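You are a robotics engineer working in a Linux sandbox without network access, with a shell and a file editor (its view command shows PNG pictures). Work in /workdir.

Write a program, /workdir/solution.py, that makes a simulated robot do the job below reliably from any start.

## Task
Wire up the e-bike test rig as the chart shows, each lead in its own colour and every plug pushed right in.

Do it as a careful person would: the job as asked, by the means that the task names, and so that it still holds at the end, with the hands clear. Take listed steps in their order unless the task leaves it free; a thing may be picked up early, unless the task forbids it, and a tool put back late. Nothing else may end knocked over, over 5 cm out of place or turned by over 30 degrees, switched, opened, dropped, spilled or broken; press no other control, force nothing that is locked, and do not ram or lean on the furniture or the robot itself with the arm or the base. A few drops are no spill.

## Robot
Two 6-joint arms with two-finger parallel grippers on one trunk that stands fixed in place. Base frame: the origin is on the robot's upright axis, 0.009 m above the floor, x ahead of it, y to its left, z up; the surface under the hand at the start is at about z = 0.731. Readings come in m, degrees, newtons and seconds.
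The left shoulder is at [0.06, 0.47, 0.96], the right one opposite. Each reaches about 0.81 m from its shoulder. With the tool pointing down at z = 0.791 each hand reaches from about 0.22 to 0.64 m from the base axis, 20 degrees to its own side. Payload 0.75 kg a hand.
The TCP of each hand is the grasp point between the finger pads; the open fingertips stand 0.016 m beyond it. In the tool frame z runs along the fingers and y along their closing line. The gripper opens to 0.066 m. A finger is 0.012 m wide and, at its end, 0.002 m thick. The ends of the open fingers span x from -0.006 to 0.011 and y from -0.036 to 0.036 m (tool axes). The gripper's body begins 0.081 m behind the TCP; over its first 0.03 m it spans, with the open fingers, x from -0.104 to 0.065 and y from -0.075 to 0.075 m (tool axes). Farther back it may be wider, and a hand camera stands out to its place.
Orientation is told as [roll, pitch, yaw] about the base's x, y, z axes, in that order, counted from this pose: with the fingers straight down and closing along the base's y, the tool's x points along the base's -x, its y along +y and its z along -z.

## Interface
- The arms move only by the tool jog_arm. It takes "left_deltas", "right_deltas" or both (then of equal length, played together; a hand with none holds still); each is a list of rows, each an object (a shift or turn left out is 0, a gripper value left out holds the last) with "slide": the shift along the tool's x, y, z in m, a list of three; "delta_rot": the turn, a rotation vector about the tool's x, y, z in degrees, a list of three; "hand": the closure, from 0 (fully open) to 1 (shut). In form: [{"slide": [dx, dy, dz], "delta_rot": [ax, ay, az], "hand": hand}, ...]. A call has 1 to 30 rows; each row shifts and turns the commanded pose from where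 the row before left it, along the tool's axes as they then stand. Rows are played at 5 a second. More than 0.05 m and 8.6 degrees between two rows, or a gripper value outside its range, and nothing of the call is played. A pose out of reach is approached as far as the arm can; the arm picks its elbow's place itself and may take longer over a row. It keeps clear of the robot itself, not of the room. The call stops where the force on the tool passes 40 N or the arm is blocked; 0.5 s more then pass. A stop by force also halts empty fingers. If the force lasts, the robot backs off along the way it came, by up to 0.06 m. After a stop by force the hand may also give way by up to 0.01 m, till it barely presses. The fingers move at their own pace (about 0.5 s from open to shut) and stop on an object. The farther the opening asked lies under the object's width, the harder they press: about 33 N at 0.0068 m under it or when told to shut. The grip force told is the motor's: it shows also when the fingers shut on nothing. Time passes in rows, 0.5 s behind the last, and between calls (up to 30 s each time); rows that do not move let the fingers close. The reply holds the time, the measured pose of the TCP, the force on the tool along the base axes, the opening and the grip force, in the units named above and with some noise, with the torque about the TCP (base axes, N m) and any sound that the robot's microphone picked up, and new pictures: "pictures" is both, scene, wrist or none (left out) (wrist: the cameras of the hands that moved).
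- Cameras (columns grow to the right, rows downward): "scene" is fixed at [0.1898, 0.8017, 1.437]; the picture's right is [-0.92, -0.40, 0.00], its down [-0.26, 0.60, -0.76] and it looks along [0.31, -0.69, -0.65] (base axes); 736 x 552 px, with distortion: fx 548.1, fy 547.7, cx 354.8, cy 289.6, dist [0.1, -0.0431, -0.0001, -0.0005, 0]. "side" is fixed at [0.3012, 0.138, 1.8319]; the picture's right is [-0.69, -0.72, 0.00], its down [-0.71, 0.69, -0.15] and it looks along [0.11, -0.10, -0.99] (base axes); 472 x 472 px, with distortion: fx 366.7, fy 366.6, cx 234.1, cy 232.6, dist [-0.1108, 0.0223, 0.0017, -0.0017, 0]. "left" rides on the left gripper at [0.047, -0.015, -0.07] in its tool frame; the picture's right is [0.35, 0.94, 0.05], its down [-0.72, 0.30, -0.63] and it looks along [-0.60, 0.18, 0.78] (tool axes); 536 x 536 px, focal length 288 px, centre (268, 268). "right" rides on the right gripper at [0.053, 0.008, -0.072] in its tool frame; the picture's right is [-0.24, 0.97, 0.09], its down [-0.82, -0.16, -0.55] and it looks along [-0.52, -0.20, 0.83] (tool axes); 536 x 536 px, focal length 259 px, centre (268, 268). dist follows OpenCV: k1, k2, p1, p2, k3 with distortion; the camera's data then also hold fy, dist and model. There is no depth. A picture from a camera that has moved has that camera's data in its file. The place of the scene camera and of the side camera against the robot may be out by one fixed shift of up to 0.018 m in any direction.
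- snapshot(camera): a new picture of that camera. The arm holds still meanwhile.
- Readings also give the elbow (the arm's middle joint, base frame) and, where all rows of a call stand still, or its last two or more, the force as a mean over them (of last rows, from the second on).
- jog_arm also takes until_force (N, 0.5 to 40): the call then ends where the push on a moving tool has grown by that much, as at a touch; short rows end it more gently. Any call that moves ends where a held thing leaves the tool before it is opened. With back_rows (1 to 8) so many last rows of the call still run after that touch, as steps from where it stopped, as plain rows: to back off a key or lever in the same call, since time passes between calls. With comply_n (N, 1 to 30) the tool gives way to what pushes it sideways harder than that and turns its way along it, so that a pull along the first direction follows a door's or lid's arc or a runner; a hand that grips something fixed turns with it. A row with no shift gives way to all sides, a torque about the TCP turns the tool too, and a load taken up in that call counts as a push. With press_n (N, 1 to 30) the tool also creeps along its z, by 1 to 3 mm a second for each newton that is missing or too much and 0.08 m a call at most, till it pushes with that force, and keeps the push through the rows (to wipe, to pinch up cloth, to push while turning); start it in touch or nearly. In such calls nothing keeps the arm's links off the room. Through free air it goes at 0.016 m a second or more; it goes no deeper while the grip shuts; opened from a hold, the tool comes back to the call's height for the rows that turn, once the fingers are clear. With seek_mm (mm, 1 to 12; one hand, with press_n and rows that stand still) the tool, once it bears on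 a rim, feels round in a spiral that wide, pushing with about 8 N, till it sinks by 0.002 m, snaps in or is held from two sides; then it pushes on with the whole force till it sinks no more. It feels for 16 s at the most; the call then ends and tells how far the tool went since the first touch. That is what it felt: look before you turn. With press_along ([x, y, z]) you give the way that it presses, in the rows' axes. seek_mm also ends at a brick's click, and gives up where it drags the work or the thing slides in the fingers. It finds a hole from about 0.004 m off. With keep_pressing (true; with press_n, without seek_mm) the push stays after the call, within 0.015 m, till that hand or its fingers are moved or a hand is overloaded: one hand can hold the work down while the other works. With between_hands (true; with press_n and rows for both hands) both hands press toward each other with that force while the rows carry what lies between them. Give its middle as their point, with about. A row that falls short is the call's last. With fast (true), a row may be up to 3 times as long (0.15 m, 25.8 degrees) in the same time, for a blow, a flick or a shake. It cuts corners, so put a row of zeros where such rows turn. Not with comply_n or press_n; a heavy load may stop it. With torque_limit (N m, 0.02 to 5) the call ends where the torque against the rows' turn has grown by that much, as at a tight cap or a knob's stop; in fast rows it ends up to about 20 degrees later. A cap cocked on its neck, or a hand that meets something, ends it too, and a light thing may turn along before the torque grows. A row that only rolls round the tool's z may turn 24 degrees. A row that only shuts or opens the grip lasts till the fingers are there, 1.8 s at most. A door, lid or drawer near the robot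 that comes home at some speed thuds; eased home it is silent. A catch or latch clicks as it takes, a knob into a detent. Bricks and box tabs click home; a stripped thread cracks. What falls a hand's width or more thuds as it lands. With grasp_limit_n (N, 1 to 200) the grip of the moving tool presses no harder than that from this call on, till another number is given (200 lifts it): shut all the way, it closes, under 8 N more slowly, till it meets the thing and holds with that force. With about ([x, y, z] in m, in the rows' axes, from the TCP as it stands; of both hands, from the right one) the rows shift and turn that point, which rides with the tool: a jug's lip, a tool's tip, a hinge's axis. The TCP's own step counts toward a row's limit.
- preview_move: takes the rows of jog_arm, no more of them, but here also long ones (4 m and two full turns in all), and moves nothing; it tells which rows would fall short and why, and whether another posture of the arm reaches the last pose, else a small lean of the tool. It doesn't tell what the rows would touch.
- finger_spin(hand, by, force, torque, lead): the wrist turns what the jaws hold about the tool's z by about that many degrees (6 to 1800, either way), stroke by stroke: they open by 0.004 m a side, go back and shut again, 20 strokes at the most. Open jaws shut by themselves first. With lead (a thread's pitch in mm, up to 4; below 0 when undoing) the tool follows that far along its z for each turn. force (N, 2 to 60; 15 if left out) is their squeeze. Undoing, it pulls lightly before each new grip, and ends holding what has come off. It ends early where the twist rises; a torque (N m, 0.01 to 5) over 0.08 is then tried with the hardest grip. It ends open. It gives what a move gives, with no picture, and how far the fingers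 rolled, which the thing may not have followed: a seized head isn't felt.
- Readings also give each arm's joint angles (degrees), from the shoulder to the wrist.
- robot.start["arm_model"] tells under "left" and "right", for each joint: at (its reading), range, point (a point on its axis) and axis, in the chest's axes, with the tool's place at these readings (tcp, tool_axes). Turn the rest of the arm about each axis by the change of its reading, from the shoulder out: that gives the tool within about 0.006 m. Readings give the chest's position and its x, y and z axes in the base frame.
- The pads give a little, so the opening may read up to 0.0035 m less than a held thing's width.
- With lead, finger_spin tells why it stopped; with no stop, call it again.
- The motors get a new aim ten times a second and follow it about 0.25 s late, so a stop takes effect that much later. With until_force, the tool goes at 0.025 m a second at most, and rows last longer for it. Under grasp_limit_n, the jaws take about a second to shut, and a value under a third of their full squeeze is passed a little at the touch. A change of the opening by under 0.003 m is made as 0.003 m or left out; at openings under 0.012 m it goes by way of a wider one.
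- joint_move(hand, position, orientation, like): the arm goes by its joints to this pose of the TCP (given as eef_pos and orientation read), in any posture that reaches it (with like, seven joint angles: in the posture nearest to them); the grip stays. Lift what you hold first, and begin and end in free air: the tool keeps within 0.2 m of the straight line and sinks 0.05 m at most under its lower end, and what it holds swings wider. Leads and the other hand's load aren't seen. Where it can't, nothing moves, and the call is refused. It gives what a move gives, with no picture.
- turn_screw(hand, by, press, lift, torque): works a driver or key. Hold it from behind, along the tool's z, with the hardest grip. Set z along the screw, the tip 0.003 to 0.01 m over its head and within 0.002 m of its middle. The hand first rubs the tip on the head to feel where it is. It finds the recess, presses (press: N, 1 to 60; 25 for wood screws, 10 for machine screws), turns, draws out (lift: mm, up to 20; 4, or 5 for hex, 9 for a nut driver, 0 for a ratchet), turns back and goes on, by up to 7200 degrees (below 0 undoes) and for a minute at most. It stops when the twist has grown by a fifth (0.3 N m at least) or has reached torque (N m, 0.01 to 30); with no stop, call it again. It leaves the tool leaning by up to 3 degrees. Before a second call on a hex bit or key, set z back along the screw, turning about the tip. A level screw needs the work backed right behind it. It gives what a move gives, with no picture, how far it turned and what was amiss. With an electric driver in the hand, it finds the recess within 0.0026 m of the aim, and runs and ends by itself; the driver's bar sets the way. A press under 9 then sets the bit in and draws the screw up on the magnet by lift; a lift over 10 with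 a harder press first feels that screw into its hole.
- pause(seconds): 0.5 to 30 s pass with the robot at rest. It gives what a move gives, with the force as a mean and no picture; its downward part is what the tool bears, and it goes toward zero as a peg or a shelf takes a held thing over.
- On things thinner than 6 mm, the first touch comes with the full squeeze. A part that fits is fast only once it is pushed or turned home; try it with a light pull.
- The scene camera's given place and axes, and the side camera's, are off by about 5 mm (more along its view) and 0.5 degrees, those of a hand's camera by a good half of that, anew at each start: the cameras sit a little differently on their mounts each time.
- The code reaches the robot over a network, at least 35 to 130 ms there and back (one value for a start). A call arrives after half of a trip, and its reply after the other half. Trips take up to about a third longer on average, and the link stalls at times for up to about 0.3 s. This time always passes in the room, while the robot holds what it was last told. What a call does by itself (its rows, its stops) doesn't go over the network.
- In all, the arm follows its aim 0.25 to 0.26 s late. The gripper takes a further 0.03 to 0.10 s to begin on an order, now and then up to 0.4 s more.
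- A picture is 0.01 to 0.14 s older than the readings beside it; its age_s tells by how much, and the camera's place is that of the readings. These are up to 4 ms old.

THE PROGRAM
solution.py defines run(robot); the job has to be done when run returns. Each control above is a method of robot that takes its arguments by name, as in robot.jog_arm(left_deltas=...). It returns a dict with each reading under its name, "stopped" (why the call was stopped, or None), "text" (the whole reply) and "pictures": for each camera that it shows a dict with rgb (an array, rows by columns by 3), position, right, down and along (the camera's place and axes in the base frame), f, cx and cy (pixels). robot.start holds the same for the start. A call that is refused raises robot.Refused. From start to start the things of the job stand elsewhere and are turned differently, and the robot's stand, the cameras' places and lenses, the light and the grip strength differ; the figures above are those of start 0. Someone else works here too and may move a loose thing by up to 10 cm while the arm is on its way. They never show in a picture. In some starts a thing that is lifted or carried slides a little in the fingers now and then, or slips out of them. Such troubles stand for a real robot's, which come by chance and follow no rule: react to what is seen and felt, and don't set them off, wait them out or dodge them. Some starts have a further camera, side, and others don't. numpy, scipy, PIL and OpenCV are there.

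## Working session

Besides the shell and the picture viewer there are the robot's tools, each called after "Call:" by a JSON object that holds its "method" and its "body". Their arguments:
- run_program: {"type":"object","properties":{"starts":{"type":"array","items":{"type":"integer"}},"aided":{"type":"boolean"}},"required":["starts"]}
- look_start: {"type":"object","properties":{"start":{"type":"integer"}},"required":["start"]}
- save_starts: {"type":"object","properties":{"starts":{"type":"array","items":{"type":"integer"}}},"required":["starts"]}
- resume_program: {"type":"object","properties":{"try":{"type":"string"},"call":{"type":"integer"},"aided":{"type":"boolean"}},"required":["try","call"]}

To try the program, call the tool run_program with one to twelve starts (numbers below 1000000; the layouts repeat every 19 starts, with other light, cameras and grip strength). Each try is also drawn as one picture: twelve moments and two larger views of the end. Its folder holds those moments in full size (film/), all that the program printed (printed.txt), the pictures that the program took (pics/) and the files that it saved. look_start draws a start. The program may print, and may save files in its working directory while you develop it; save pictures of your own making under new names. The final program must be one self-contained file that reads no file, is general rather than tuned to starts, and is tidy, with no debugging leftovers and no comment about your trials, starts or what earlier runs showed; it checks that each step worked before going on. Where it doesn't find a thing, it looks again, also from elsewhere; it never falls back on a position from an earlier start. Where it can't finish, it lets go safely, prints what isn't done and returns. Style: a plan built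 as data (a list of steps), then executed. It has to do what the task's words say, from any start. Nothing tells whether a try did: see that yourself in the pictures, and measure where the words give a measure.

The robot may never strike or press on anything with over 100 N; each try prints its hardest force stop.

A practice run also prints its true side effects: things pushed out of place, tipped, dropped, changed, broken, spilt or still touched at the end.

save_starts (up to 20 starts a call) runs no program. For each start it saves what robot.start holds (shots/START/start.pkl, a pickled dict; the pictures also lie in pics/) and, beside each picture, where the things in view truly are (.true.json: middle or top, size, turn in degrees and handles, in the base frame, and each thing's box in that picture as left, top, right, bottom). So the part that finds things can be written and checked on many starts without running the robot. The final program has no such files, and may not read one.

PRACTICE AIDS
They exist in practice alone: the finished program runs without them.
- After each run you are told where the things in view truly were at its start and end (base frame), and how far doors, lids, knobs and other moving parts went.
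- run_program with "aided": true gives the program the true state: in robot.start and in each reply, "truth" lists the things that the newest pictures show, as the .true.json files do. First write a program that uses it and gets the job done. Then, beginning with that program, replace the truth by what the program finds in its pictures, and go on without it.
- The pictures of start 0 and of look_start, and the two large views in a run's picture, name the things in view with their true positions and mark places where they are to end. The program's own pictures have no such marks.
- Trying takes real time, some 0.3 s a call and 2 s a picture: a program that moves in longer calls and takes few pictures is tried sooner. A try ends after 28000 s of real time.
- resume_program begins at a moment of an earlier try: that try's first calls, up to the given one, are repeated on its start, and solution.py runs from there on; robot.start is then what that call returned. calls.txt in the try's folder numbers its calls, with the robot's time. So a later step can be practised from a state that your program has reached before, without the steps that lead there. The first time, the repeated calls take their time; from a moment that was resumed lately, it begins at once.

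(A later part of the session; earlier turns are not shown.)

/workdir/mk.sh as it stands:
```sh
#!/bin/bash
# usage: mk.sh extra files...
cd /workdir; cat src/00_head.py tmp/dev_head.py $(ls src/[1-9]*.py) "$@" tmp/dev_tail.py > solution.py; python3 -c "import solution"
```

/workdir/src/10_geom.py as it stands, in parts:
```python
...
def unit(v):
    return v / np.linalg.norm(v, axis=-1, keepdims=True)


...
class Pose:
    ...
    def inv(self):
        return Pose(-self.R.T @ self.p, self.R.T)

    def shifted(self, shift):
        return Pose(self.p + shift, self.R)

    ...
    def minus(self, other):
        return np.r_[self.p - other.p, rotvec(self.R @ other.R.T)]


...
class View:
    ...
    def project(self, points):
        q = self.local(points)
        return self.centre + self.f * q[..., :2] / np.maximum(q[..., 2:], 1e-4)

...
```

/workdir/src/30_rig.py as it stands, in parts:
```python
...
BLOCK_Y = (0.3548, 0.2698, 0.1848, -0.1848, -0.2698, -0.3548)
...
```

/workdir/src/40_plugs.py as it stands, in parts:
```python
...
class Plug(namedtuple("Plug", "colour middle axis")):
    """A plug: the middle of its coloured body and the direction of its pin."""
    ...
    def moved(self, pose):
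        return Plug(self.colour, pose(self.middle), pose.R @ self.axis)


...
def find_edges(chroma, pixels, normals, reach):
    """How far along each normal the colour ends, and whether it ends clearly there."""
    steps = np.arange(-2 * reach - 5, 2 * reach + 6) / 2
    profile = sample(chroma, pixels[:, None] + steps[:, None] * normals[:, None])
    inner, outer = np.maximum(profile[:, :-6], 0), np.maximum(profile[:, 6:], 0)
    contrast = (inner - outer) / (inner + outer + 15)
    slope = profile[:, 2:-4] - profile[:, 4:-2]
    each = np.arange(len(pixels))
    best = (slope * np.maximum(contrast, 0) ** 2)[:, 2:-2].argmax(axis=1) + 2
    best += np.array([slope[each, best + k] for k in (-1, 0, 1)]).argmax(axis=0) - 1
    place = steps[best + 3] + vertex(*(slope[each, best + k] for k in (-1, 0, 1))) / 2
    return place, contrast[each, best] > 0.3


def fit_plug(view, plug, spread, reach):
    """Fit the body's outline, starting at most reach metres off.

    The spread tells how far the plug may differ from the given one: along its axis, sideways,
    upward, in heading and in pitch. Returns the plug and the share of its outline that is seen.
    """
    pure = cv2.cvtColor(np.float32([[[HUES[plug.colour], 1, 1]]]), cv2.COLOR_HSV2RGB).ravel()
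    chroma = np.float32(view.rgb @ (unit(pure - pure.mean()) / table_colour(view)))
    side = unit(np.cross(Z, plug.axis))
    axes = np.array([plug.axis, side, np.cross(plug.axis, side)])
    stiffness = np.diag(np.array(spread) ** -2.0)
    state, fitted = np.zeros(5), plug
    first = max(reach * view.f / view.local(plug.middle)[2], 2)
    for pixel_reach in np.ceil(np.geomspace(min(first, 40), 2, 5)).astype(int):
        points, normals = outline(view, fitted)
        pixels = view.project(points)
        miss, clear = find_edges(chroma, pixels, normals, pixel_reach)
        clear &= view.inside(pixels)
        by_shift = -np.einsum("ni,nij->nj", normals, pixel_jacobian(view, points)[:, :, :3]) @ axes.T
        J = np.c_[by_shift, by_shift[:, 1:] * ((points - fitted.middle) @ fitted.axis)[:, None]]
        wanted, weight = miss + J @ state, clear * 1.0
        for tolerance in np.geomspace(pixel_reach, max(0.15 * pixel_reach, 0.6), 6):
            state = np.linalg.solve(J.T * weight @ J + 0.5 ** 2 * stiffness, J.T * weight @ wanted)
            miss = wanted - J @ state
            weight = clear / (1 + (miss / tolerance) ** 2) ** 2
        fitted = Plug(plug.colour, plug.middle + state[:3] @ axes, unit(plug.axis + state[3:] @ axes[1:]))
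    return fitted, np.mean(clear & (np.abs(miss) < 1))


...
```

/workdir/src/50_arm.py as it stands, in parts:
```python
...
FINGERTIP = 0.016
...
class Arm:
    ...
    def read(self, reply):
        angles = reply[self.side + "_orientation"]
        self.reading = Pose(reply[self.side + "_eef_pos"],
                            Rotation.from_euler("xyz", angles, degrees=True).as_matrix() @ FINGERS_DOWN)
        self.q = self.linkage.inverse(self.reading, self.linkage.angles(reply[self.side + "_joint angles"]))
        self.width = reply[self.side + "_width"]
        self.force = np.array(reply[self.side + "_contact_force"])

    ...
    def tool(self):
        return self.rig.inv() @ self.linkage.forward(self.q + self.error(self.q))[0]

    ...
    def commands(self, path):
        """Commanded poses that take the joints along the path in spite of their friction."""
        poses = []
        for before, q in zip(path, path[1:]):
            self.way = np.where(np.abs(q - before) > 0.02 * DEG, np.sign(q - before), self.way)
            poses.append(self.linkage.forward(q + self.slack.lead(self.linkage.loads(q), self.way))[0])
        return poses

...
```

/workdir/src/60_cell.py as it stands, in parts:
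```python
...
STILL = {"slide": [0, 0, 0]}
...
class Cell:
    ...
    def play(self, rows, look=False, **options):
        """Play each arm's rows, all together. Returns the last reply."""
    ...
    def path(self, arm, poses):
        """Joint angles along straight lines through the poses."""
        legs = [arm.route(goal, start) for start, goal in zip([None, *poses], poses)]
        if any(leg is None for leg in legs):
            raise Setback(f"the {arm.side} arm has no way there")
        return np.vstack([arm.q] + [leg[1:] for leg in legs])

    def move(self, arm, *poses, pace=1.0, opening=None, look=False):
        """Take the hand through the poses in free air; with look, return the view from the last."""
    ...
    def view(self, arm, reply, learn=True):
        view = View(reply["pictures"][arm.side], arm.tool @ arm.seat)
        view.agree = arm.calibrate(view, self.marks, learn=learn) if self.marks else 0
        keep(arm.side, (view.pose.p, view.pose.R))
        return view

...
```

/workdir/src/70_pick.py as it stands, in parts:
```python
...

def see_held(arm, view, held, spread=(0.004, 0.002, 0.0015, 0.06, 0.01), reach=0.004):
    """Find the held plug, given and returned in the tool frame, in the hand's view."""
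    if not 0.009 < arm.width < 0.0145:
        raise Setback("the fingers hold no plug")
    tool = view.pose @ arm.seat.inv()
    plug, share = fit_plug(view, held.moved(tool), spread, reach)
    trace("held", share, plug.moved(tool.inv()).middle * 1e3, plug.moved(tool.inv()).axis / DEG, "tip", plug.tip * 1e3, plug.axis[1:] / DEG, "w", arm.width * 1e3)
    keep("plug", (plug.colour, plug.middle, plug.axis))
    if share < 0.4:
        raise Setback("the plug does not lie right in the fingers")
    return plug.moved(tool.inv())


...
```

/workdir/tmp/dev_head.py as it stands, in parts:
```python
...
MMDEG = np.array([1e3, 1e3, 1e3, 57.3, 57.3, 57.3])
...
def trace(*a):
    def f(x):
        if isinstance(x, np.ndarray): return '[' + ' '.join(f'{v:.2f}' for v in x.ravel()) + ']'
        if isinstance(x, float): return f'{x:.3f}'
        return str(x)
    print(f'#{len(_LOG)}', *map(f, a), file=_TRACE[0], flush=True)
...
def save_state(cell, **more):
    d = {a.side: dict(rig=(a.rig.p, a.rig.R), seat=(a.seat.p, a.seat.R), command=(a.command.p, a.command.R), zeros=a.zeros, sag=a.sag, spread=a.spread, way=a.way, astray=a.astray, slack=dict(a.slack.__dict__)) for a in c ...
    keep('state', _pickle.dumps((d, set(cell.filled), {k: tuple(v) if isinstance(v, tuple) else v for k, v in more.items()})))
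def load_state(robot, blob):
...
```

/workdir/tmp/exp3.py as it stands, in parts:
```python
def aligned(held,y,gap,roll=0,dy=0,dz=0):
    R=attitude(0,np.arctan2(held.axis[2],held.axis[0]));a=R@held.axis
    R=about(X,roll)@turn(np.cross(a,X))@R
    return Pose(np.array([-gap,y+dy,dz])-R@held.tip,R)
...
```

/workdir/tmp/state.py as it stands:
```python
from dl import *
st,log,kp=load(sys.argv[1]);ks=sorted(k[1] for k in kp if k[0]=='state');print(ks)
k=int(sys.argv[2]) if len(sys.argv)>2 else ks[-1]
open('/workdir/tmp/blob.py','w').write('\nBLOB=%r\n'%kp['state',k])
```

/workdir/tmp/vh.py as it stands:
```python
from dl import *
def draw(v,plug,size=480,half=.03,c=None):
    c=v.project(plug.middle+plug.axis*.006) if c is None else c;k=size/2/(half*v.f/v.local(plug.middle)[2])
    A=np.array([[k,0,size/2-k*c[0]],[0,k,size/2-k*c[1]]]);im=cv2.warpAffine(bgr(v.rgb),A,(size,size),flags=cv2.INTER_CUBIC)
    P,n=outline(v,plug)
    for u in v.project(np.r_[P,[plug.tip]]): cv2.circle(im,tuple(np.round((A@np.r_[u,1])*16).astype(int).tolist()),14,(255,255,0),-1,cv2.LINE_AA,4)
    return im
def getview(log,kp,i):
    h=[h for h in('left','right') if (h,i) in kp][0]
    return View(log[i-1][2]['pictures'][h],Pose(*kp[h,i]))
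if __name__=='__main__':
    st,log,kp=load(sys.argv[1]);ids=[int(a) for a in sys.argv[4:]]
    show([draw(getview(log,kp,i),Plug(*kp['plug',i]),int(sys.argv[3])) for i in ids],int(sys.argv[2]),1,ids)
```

```bash
cd /workdir
python3 - <<'EOF'
s=open('/workdir/src/40_plugs.py').read()
s=s.replace("def fit_plug(view, plug, spread, reach):","def fit_plug(view, plug, spread, reach, hidden=None):")
s=s.replace("""    upward, in heading and in pitch. Returns the plug and the share of its outline that is seen.
""","""    upward, in heading and in pitch. Hidden tells which points of the outline to leave out.
    Returns the plug and the share of the outline that is seen where it should be.
""")
s=s.replace("""        pixels = view.project(points)
        miss, clear""","""        if hidden:
            shown = ~hidden(points)
            points, normals = points[shown], normals[shown]
        pixels = view.project(points)
        miss, clear""").replace("(inner + outer + 15)","(inner + outer + 8)")
open('/workdir/src/40_plugs.py','w').write(s)
s=open('/workdir/src/70_pick.py').read()
s=s.replace("""    plug, share = fit_plug(view, held.moved(tool), spread, reach)
""","""    across = unit(np.cross(Y, (0.0105, 0, FINGERTIP) - arm.seat.p))

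    def behind_finger(points):
        points = tool.inv()(points)
        return (((points - held.middle)[:, 1] * np.sign(arm.seat.p[1]) > 0.001)
                & ((points - arm.seat.p) @ across < 0))

    straight = held._replace(axis=unit(held.axis * (1, 0, 1)))
    plug, share = fit_plug(view, straight.moved(tool), spread, reach, behind_finger)
""").replace("(0.004, 0.002, 0.0015, 0.06, 0.01)","(0.004, 0.002, 0.0015, 0.02, 0.002)")
open('/workdir/src/70_pick.py','w').write(s)
s=open('/workdir/tmp/exp3.py').read()
open('/workdir/tmp/exp4a.py','w').write(s[:s.index('def run')])
EOF
cat > tmp/exp4.py <<'EOF'
def run(robot):
    cell,m=load_state(robot,BLOB);arm=cell.arms[0];held=Plug(*m['held']);y=BLOCK_Y[2]
    off=np.zeros(3)
    for gap,dz in((.02,.004),(.011,.002),(.006,.001),(.002,0)):
        v=cell.move(arm,aligned(held,y,gap,dz=dz),pace=.4,look=True);held=see_held(arm,v,held)
        trace('cmd-read',arm.command.minus(arm.reading)*MMDEG)
    save_state(cell,held=held)
    for gap in(-.001,-.004,-.007,-.01,-.013,-.016,-.02,-.025,-.03,-.02,-.01):
        rows=arm.rows(arm.commands(cell.path(arm,[aligned(held,y,gap)]))[-1:],.06)
        r=cell.play({arm:rows+[STILL]*2},look=True);trace('gap',gap,arm.force,arm.tool(held.tip)*1e3)
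        with suppress(Setback): see_held(arm,cell.view(arm,r,False),held)
    cell.move(arm,arm.tool.shifted(.0001*Z),opening=.026,look=True)
    cell.move(arm,arm.tool.shifted(.04*Z-.03*X),look=True)
EOF
cd tmp; python3 state.py 009_start0 15; cd ..; ./mk.sh tmp/blob.py tmp/exp4a.py tmp/exp4.py
```

```text
[15, 18]
```

Call:
{"method": "resume_program", "body": {"try": "009_start0", "call": 15}}

```text
start 0: the program crashed; ended at 29 s after 0 calls; force stops 0; side effects: rig green lead b is still touched; picture: runs/010_start0/film.png
truly, at the start (base frame, m): yellow lead middle [0.431, -0.004, 0.747]; yellow plug middle [0.436, 0.122, 0.737], turned -4.0 degrees; yellow plug middle [0.484, 0.103, 0.737], turned -26.0 degrees; red lead middle [0.376, -0.114, 0.736]; red plug middle [0.305, -0.22, 0.737], turned 156.0 degrees; red plug middle [0.35, -0.232, 0.737], turned 158.0 degrees; purple lead middle [0.417, -0.165, 0.736]; purple plug middle [0.385, -0.285, 0.737], turned 173.0 degrees; purple plug middle [0.435, -0.29, 0.737], turned -1.0 degrees; green lead middle [0.279, 0.319, 0.731]; green plug middle [0.318, 0.438, 0.737], turned -30.0 degrees; green plug middle [0.359, 0.414, 0.737], turned -30.0 degrees; orange lead middle [0.291, 0.103, 0.734]; orange plug middle [0.306, 0.227, 0.737], turned -18.0 degrees; orange plug middle [0.352, 0.212, 0.737], turned -14.0 degrees; blue lead middle [0.443, 0.342, 0.734]
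truly, at the end (base frame, m): yellow lead middle [0.431, -0.004, 0.747]; yellow plug middle [0.436, 0.122, 0.737], turned -4.0 degrees; yellow plug middle [0.484, 0.103, 0.737], turned -26.0 degrees; red lead middle [0.376, -0.114, 0.736]; red plug middle [0.305, -0.22, 0.737], turned 156.0 degrees; red plug middle [0.35, -0.232, 0.737], turned 158.0 degrees; purple lead middle [0.417, -0.165, 0.736]; purple plug middle [0.385, -0.285, 0.737], turned 173.0 degrees; purple plug middle [0.435, -0.29, 0.737], turned -1.0 degrees; green lead middle [0.309, 0.3, 0.745]; green plug middle [0.317, 0.439, 0.738], turned -32.0 degrees; green plug middle [0.464, 0.294, 0.781], turned -101.0 degrees; orange lead middle [0.291, 0.103, 0.734]; orange plug middle [0.306, 0.227, 0.737], turned -18.0 degrees; orange plug middle [0.352, 0.212, 0.737], turned -14.0 degrees; blue lead middle [0.443, 0.342, 0.734]
real 21 cpu 0 pics 0
Traceback (most recent call last):
  File "solution.py", line 1129, in run
    _run(_Rec(robot))
    ~~~~^^^^^^^^^^^^^
  File "solution.py", line 1112, in run
    cell,m=load_state(robot,BLOB);arm=cell.arms[0];held=Plug(*m['held']);y=BLOCK_Y[2]
           ~~~~~~~~~~^^^^^^^^^^^^
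  File "solution.py", line 55, in load_state
    d, filled, more = _pickle.loads(blob); cell = Cell(robot); cell.filled = filled
                                                  ~~~~^^^^^^^
  File "solution.py", line 895, in __init__
    self.arms = [Arm(robot.start, side) for side in ("left", "right")]
                 ~~~^^^^^^^^^^^^^^^^^^^
  File "solution.py", line 723, in __init__
    self.seat = self.reading.inv() @ camera_pose(start["pictures"][side])
                                                 ~~~~~~~~~~~~~~~~~^^^^^^
KeyError: 'right'
```

```bash
cd /workdir; cat runs/010*/trace.txt | grep -v ' cal ' | cut -c1-220
```

```text
(no output)
```

```bash
cd /workdir && ls . src tmp runs && cat mk.sh && wc -l src/* && cat src/00_head* src/10_geom* tmp/dev_head.py tmp/dev_tail.py
```

```text
.:
mk.sh
pics
runs
shots
solution.py
src
start0
tmp

runs:
002_start0
003_start0
004_start0
005_start0
006_start1
006_start10
006_start13
006_start16
006_start2
006_start3
006_start4
006_start5
006_start6
006_start7
007_start1
007_start10
007_start13
007_start3
008_start0
008_start13
008_start16
008_start4
009_start0
010_start0

src:
00_head.py
10_geom.py
20_print.py
30_rig.py
35_chart.py
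40_plugs.py
50_arm.py
60_cell.py
70_pick.py

tmp:
ba.py
ba0.pkl
ba1.pkl
ba2.py
ba3.py
ba4.py
ba5.py
base0.py
blob.py
cal_kin.py
cal_plug.py
cal_text.py
cams7.pkl
dev_head.py
dev_tail.py
dl.py
exp1.py
exp1b.py
exp2.py
exp3.py
exp4.py
exp4a.py
hues.py
k2.py
kin.py
lib.py
m.jpg
mont.py
reg0.pkl
rigcams.pkl
show.py
state.py
stiff.py
t1.py
t2.py
t3.py
t4.py
t5.py
t6.py
t7.py
t8.py
v.py
vh.py
#!/bin/bash
# usage: mk.sh extra files...
cd /workdir; cat src/00_head.py tmp/dev_head.py $(ls src/[1-9]*.py) "$@" tmp/dev_tail.py > solution.py; python3 -c "import solution"
   22 src/00_head.py
   96 src/10_geom.py
  138 src/20_print.py
   81 src/30_rig.py
   53 src/35_chart.py
  166 src/40_plugs.py
  259 src/50_arm.py
  201 src/60_cell.py
   49 src/70_pick.py
 1065 total
"""Wire up the e-bike test rig as its chart shows.

The hand cameras find the rig by its lettering and read the chart and the port
labels. From these a plan is built, one step for each plug. A plug is picked up
with its pin towards the hand camera, so that pin and socket are seen together;
it is steered into the socket by eye, pushed home, and checked after letting go.

Rig frame: origin in the middle of the row of sockets, x into them, y to the
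left, z up. Lengths are in metres; angles in radians unless they say otherwise.
"""
from collections import namedtuple
from contextlib import suppress
from functools import lru_cache
from itertools import product

import cv2
import numpy as np
from scipy.optimize import linear_sum_assignment
from scipy.spatial.transform import Rotation

X, Y, Z = np.eye(3)
DEG = np.pi / 180


# ------------------------------------------------------------------ geometry

def unit(v):
    return v / np.linalg.norm(v, axis=-1, keepdims=True)


def turn(rotvec):
    return cv2.Rodrigues(np.asarray(rotvec, float))[0]


def rotvec(matrix):
    return Rotation.from_matrix(matrix).as_rotvec()


def skew(v):
    return np.array([[0, -v[2], v[1]], [v[2], 0, -v[0]], [-v[1], v[0], 0]])


def wrap(angle):
    return (angle + np.pi) % (2 * np.pi) - np.pi


class Pose:
    """A rigid transform. Twists are (shift, turn about the pose's own origin)."""

    def __init__(self, p=(0, 0, 0), R=np.eye(3)):
        self.p, self.R = np.array(p, float), np.array(R, float)

    def __matmul__(self, other):
        return Pose(self.p + self.R @ other.p, self.R @ other.R)

    def __call__(self, points):
        return np.asarray(points) @ self.R.T + self.p

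    def inv(self):
        return Pose(-self.R.T @ self.p, self.R.T)

    def shifted(self, shift):
        return Pose(self.p + shift, self.R)

    def plus(self, twist):
        return Pose(self.p + twist[:3], turn(twist[3:]) @ self.R)

    def minus(self, other):
        return np.r_[self.p - other.p, rotvec(self.R @ other.R.T)]


def frame(position, axes):
    u, _, vt = np.linalg.svd(np.array(axes, float).T)
    return Pose(position, u @ vt)


def camera_pose(picture):
    return frame(picture["position"], [picture[k] for k in ("right", "down", "along")])


class View:
    """A hand camera's picture, with the camera's pose in some frame."""

    def __init__(self, picture, pose):
        self.picture, self.pose, self.f = picture, pose, picture["f"]
        self.rgb = np.asarray(picture["rgb"], np.float32)
        self.grey = cv2.cvtColor(self.rgb, cv2.COLOR_RGB2GRAY)
        self.centre = np.array([picture["cx"], picture["cy"]]) - 0.5

    def local(self, points):
        return (np.asarray(points) - self.pose.p) @ self.pose.R

    def project(self, points):
        q = self.local(points)
        return self.centre + self.f * q[..., :2] / np.maximum(q[..., 2:], 1e-4)

    def rays(self, pixels):
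        xy = (np.asarray(pixels) - self.centre) / self.f
        return np.concatenate([xy, np.ones_like(xy[..., :1])], -1) @ self.pose.R.T

    def on_level(self, pixels, z):
        rays = self.rays(pixels)
        return self.pose.p + rays * (z - self.pose.p[2]) / np.minimum(rays[..., 2:], -1e-3)

    def inside(self, pixels, margin=2):
        size = np.array(self.grey.shape[::-1])
        return np.all((pixels >= margin) & (pixels <= size - 1 - margin), axis=-1)


def sample(image, pixels):
    """Interpolate an image at a two-dimensional array of pixel positions."""
    pixels = np.clip(pixels, -10, 5000).astype(np.float32)
    return cv2.remap(image, pixels, None, cv2.INTER_LINEAR, borderMode=cv2.BORDER_REPLICATE)


def vertex(before, peak, after):
    """Where the parabola through three samples has its top, from the middle one."""
    return np.clip(0.5 * (after - before) / np.maximum(2 * peak - before - after, 1e-9), -1, 1)

import pickle as _pickle, time as _time
MMDEG = np.array([1e3, 1e3, 1e3, 57.3, 57.3, 57.3])
_LOG = []
_TRACE = [None]
_T0 = _time.time()
def trace(*a):
    def f(x):
        if isinstance(x, np.ndarray): return '[' + ' '.join(f'{v:.2f}' for v in x.ravel()) + ']'
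        if isinstance(x, float): return f'{x:.3f}'
        return str(x)
    print(f'#{len(_LOG)}', *map(f, a), file=_TRACE[0], flush=True)
def _strip(r):
    return {k: ({c: {a: b for a, b in p.items() if a != 'rgb'} | {'png': cv2.imencode('.png', p['rgb'], [cv2.IMWRITE_PNG_COMPRESSION, 1])[1]} for c, p in v.items()} if k == 'pictures' else v) for k, v in r.items()}
_KEEP = {}
def keep(name, value):
    _KEEP[name, len(_LOG)] = value
class _Rec:
    def __init__(s, robot):
        s._r = robot; s.start = robot.start; s.Refused = robot.Refused
    def __getattr__(s, n):
        def call(**k):
            r = getattr(s._r, n)(**k)
            _LOG.append((n, k, _strip(r), _time.time() - _T0))
            ex = [l for l in r['text'].split('\n') if not l.startswith(('time', 'left_', 'right_', 'chest', 'left joints', 'right joints', 'taken'))]
            if ex: trace('!!', r.get('time'), *ex)
            return r
        return call
def save_state(cell, **more):
    d = {a.side: dict(rig=(a.rig.p, a.rig.R), seat=(a.seat.p, a.seat.R), command=(a.command.p, a.command.R), zeros=a.zeros, sag=a.sag, spread=a.spread, way=a.way, astray=a.astray, slack=dict(a.slack.__dict__)) for a in cell.arms}
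    keep('state', _pickle.dumps((d, set(cell.filled), {k: tuple(v) if isinstance(v, tuple) else v for k, v in more.items()})))
def load_state(robot, blob):
    d, filled, more = _pickle.loads(blob); cell = Cell(robot); cell.filled = filled
    for a in cell.arms:
        for k, v in d[a.side].items():
            if k == 'slack': a.slack.__dict__.update(v)
            else: setattr(a, k, Pose(*v) if isinstance(v, tuple) else v)
    cell.marks = controller_marks() + socket_marks() + [m for n, y in zip(PORT_NAMES, BLOCK_Y) for m in label_marks(n, y, 2)]
    return cell, more

_run = run
def run(robot):
    _TRACE[0] = open('trace.txt', 'w')
    try:
        _run(_Rec(robot))
    finally:
        _pickle.dump((_strip(robot.start), _LOG, _KEEP), open('log.pkl', 'wb'))
        print('real', round(_time.time() - _T0), 'cpu', round(_time.process_time()), 'pics', sum(len(x[2].get('pictures') or {}) for x in _LOG))
```

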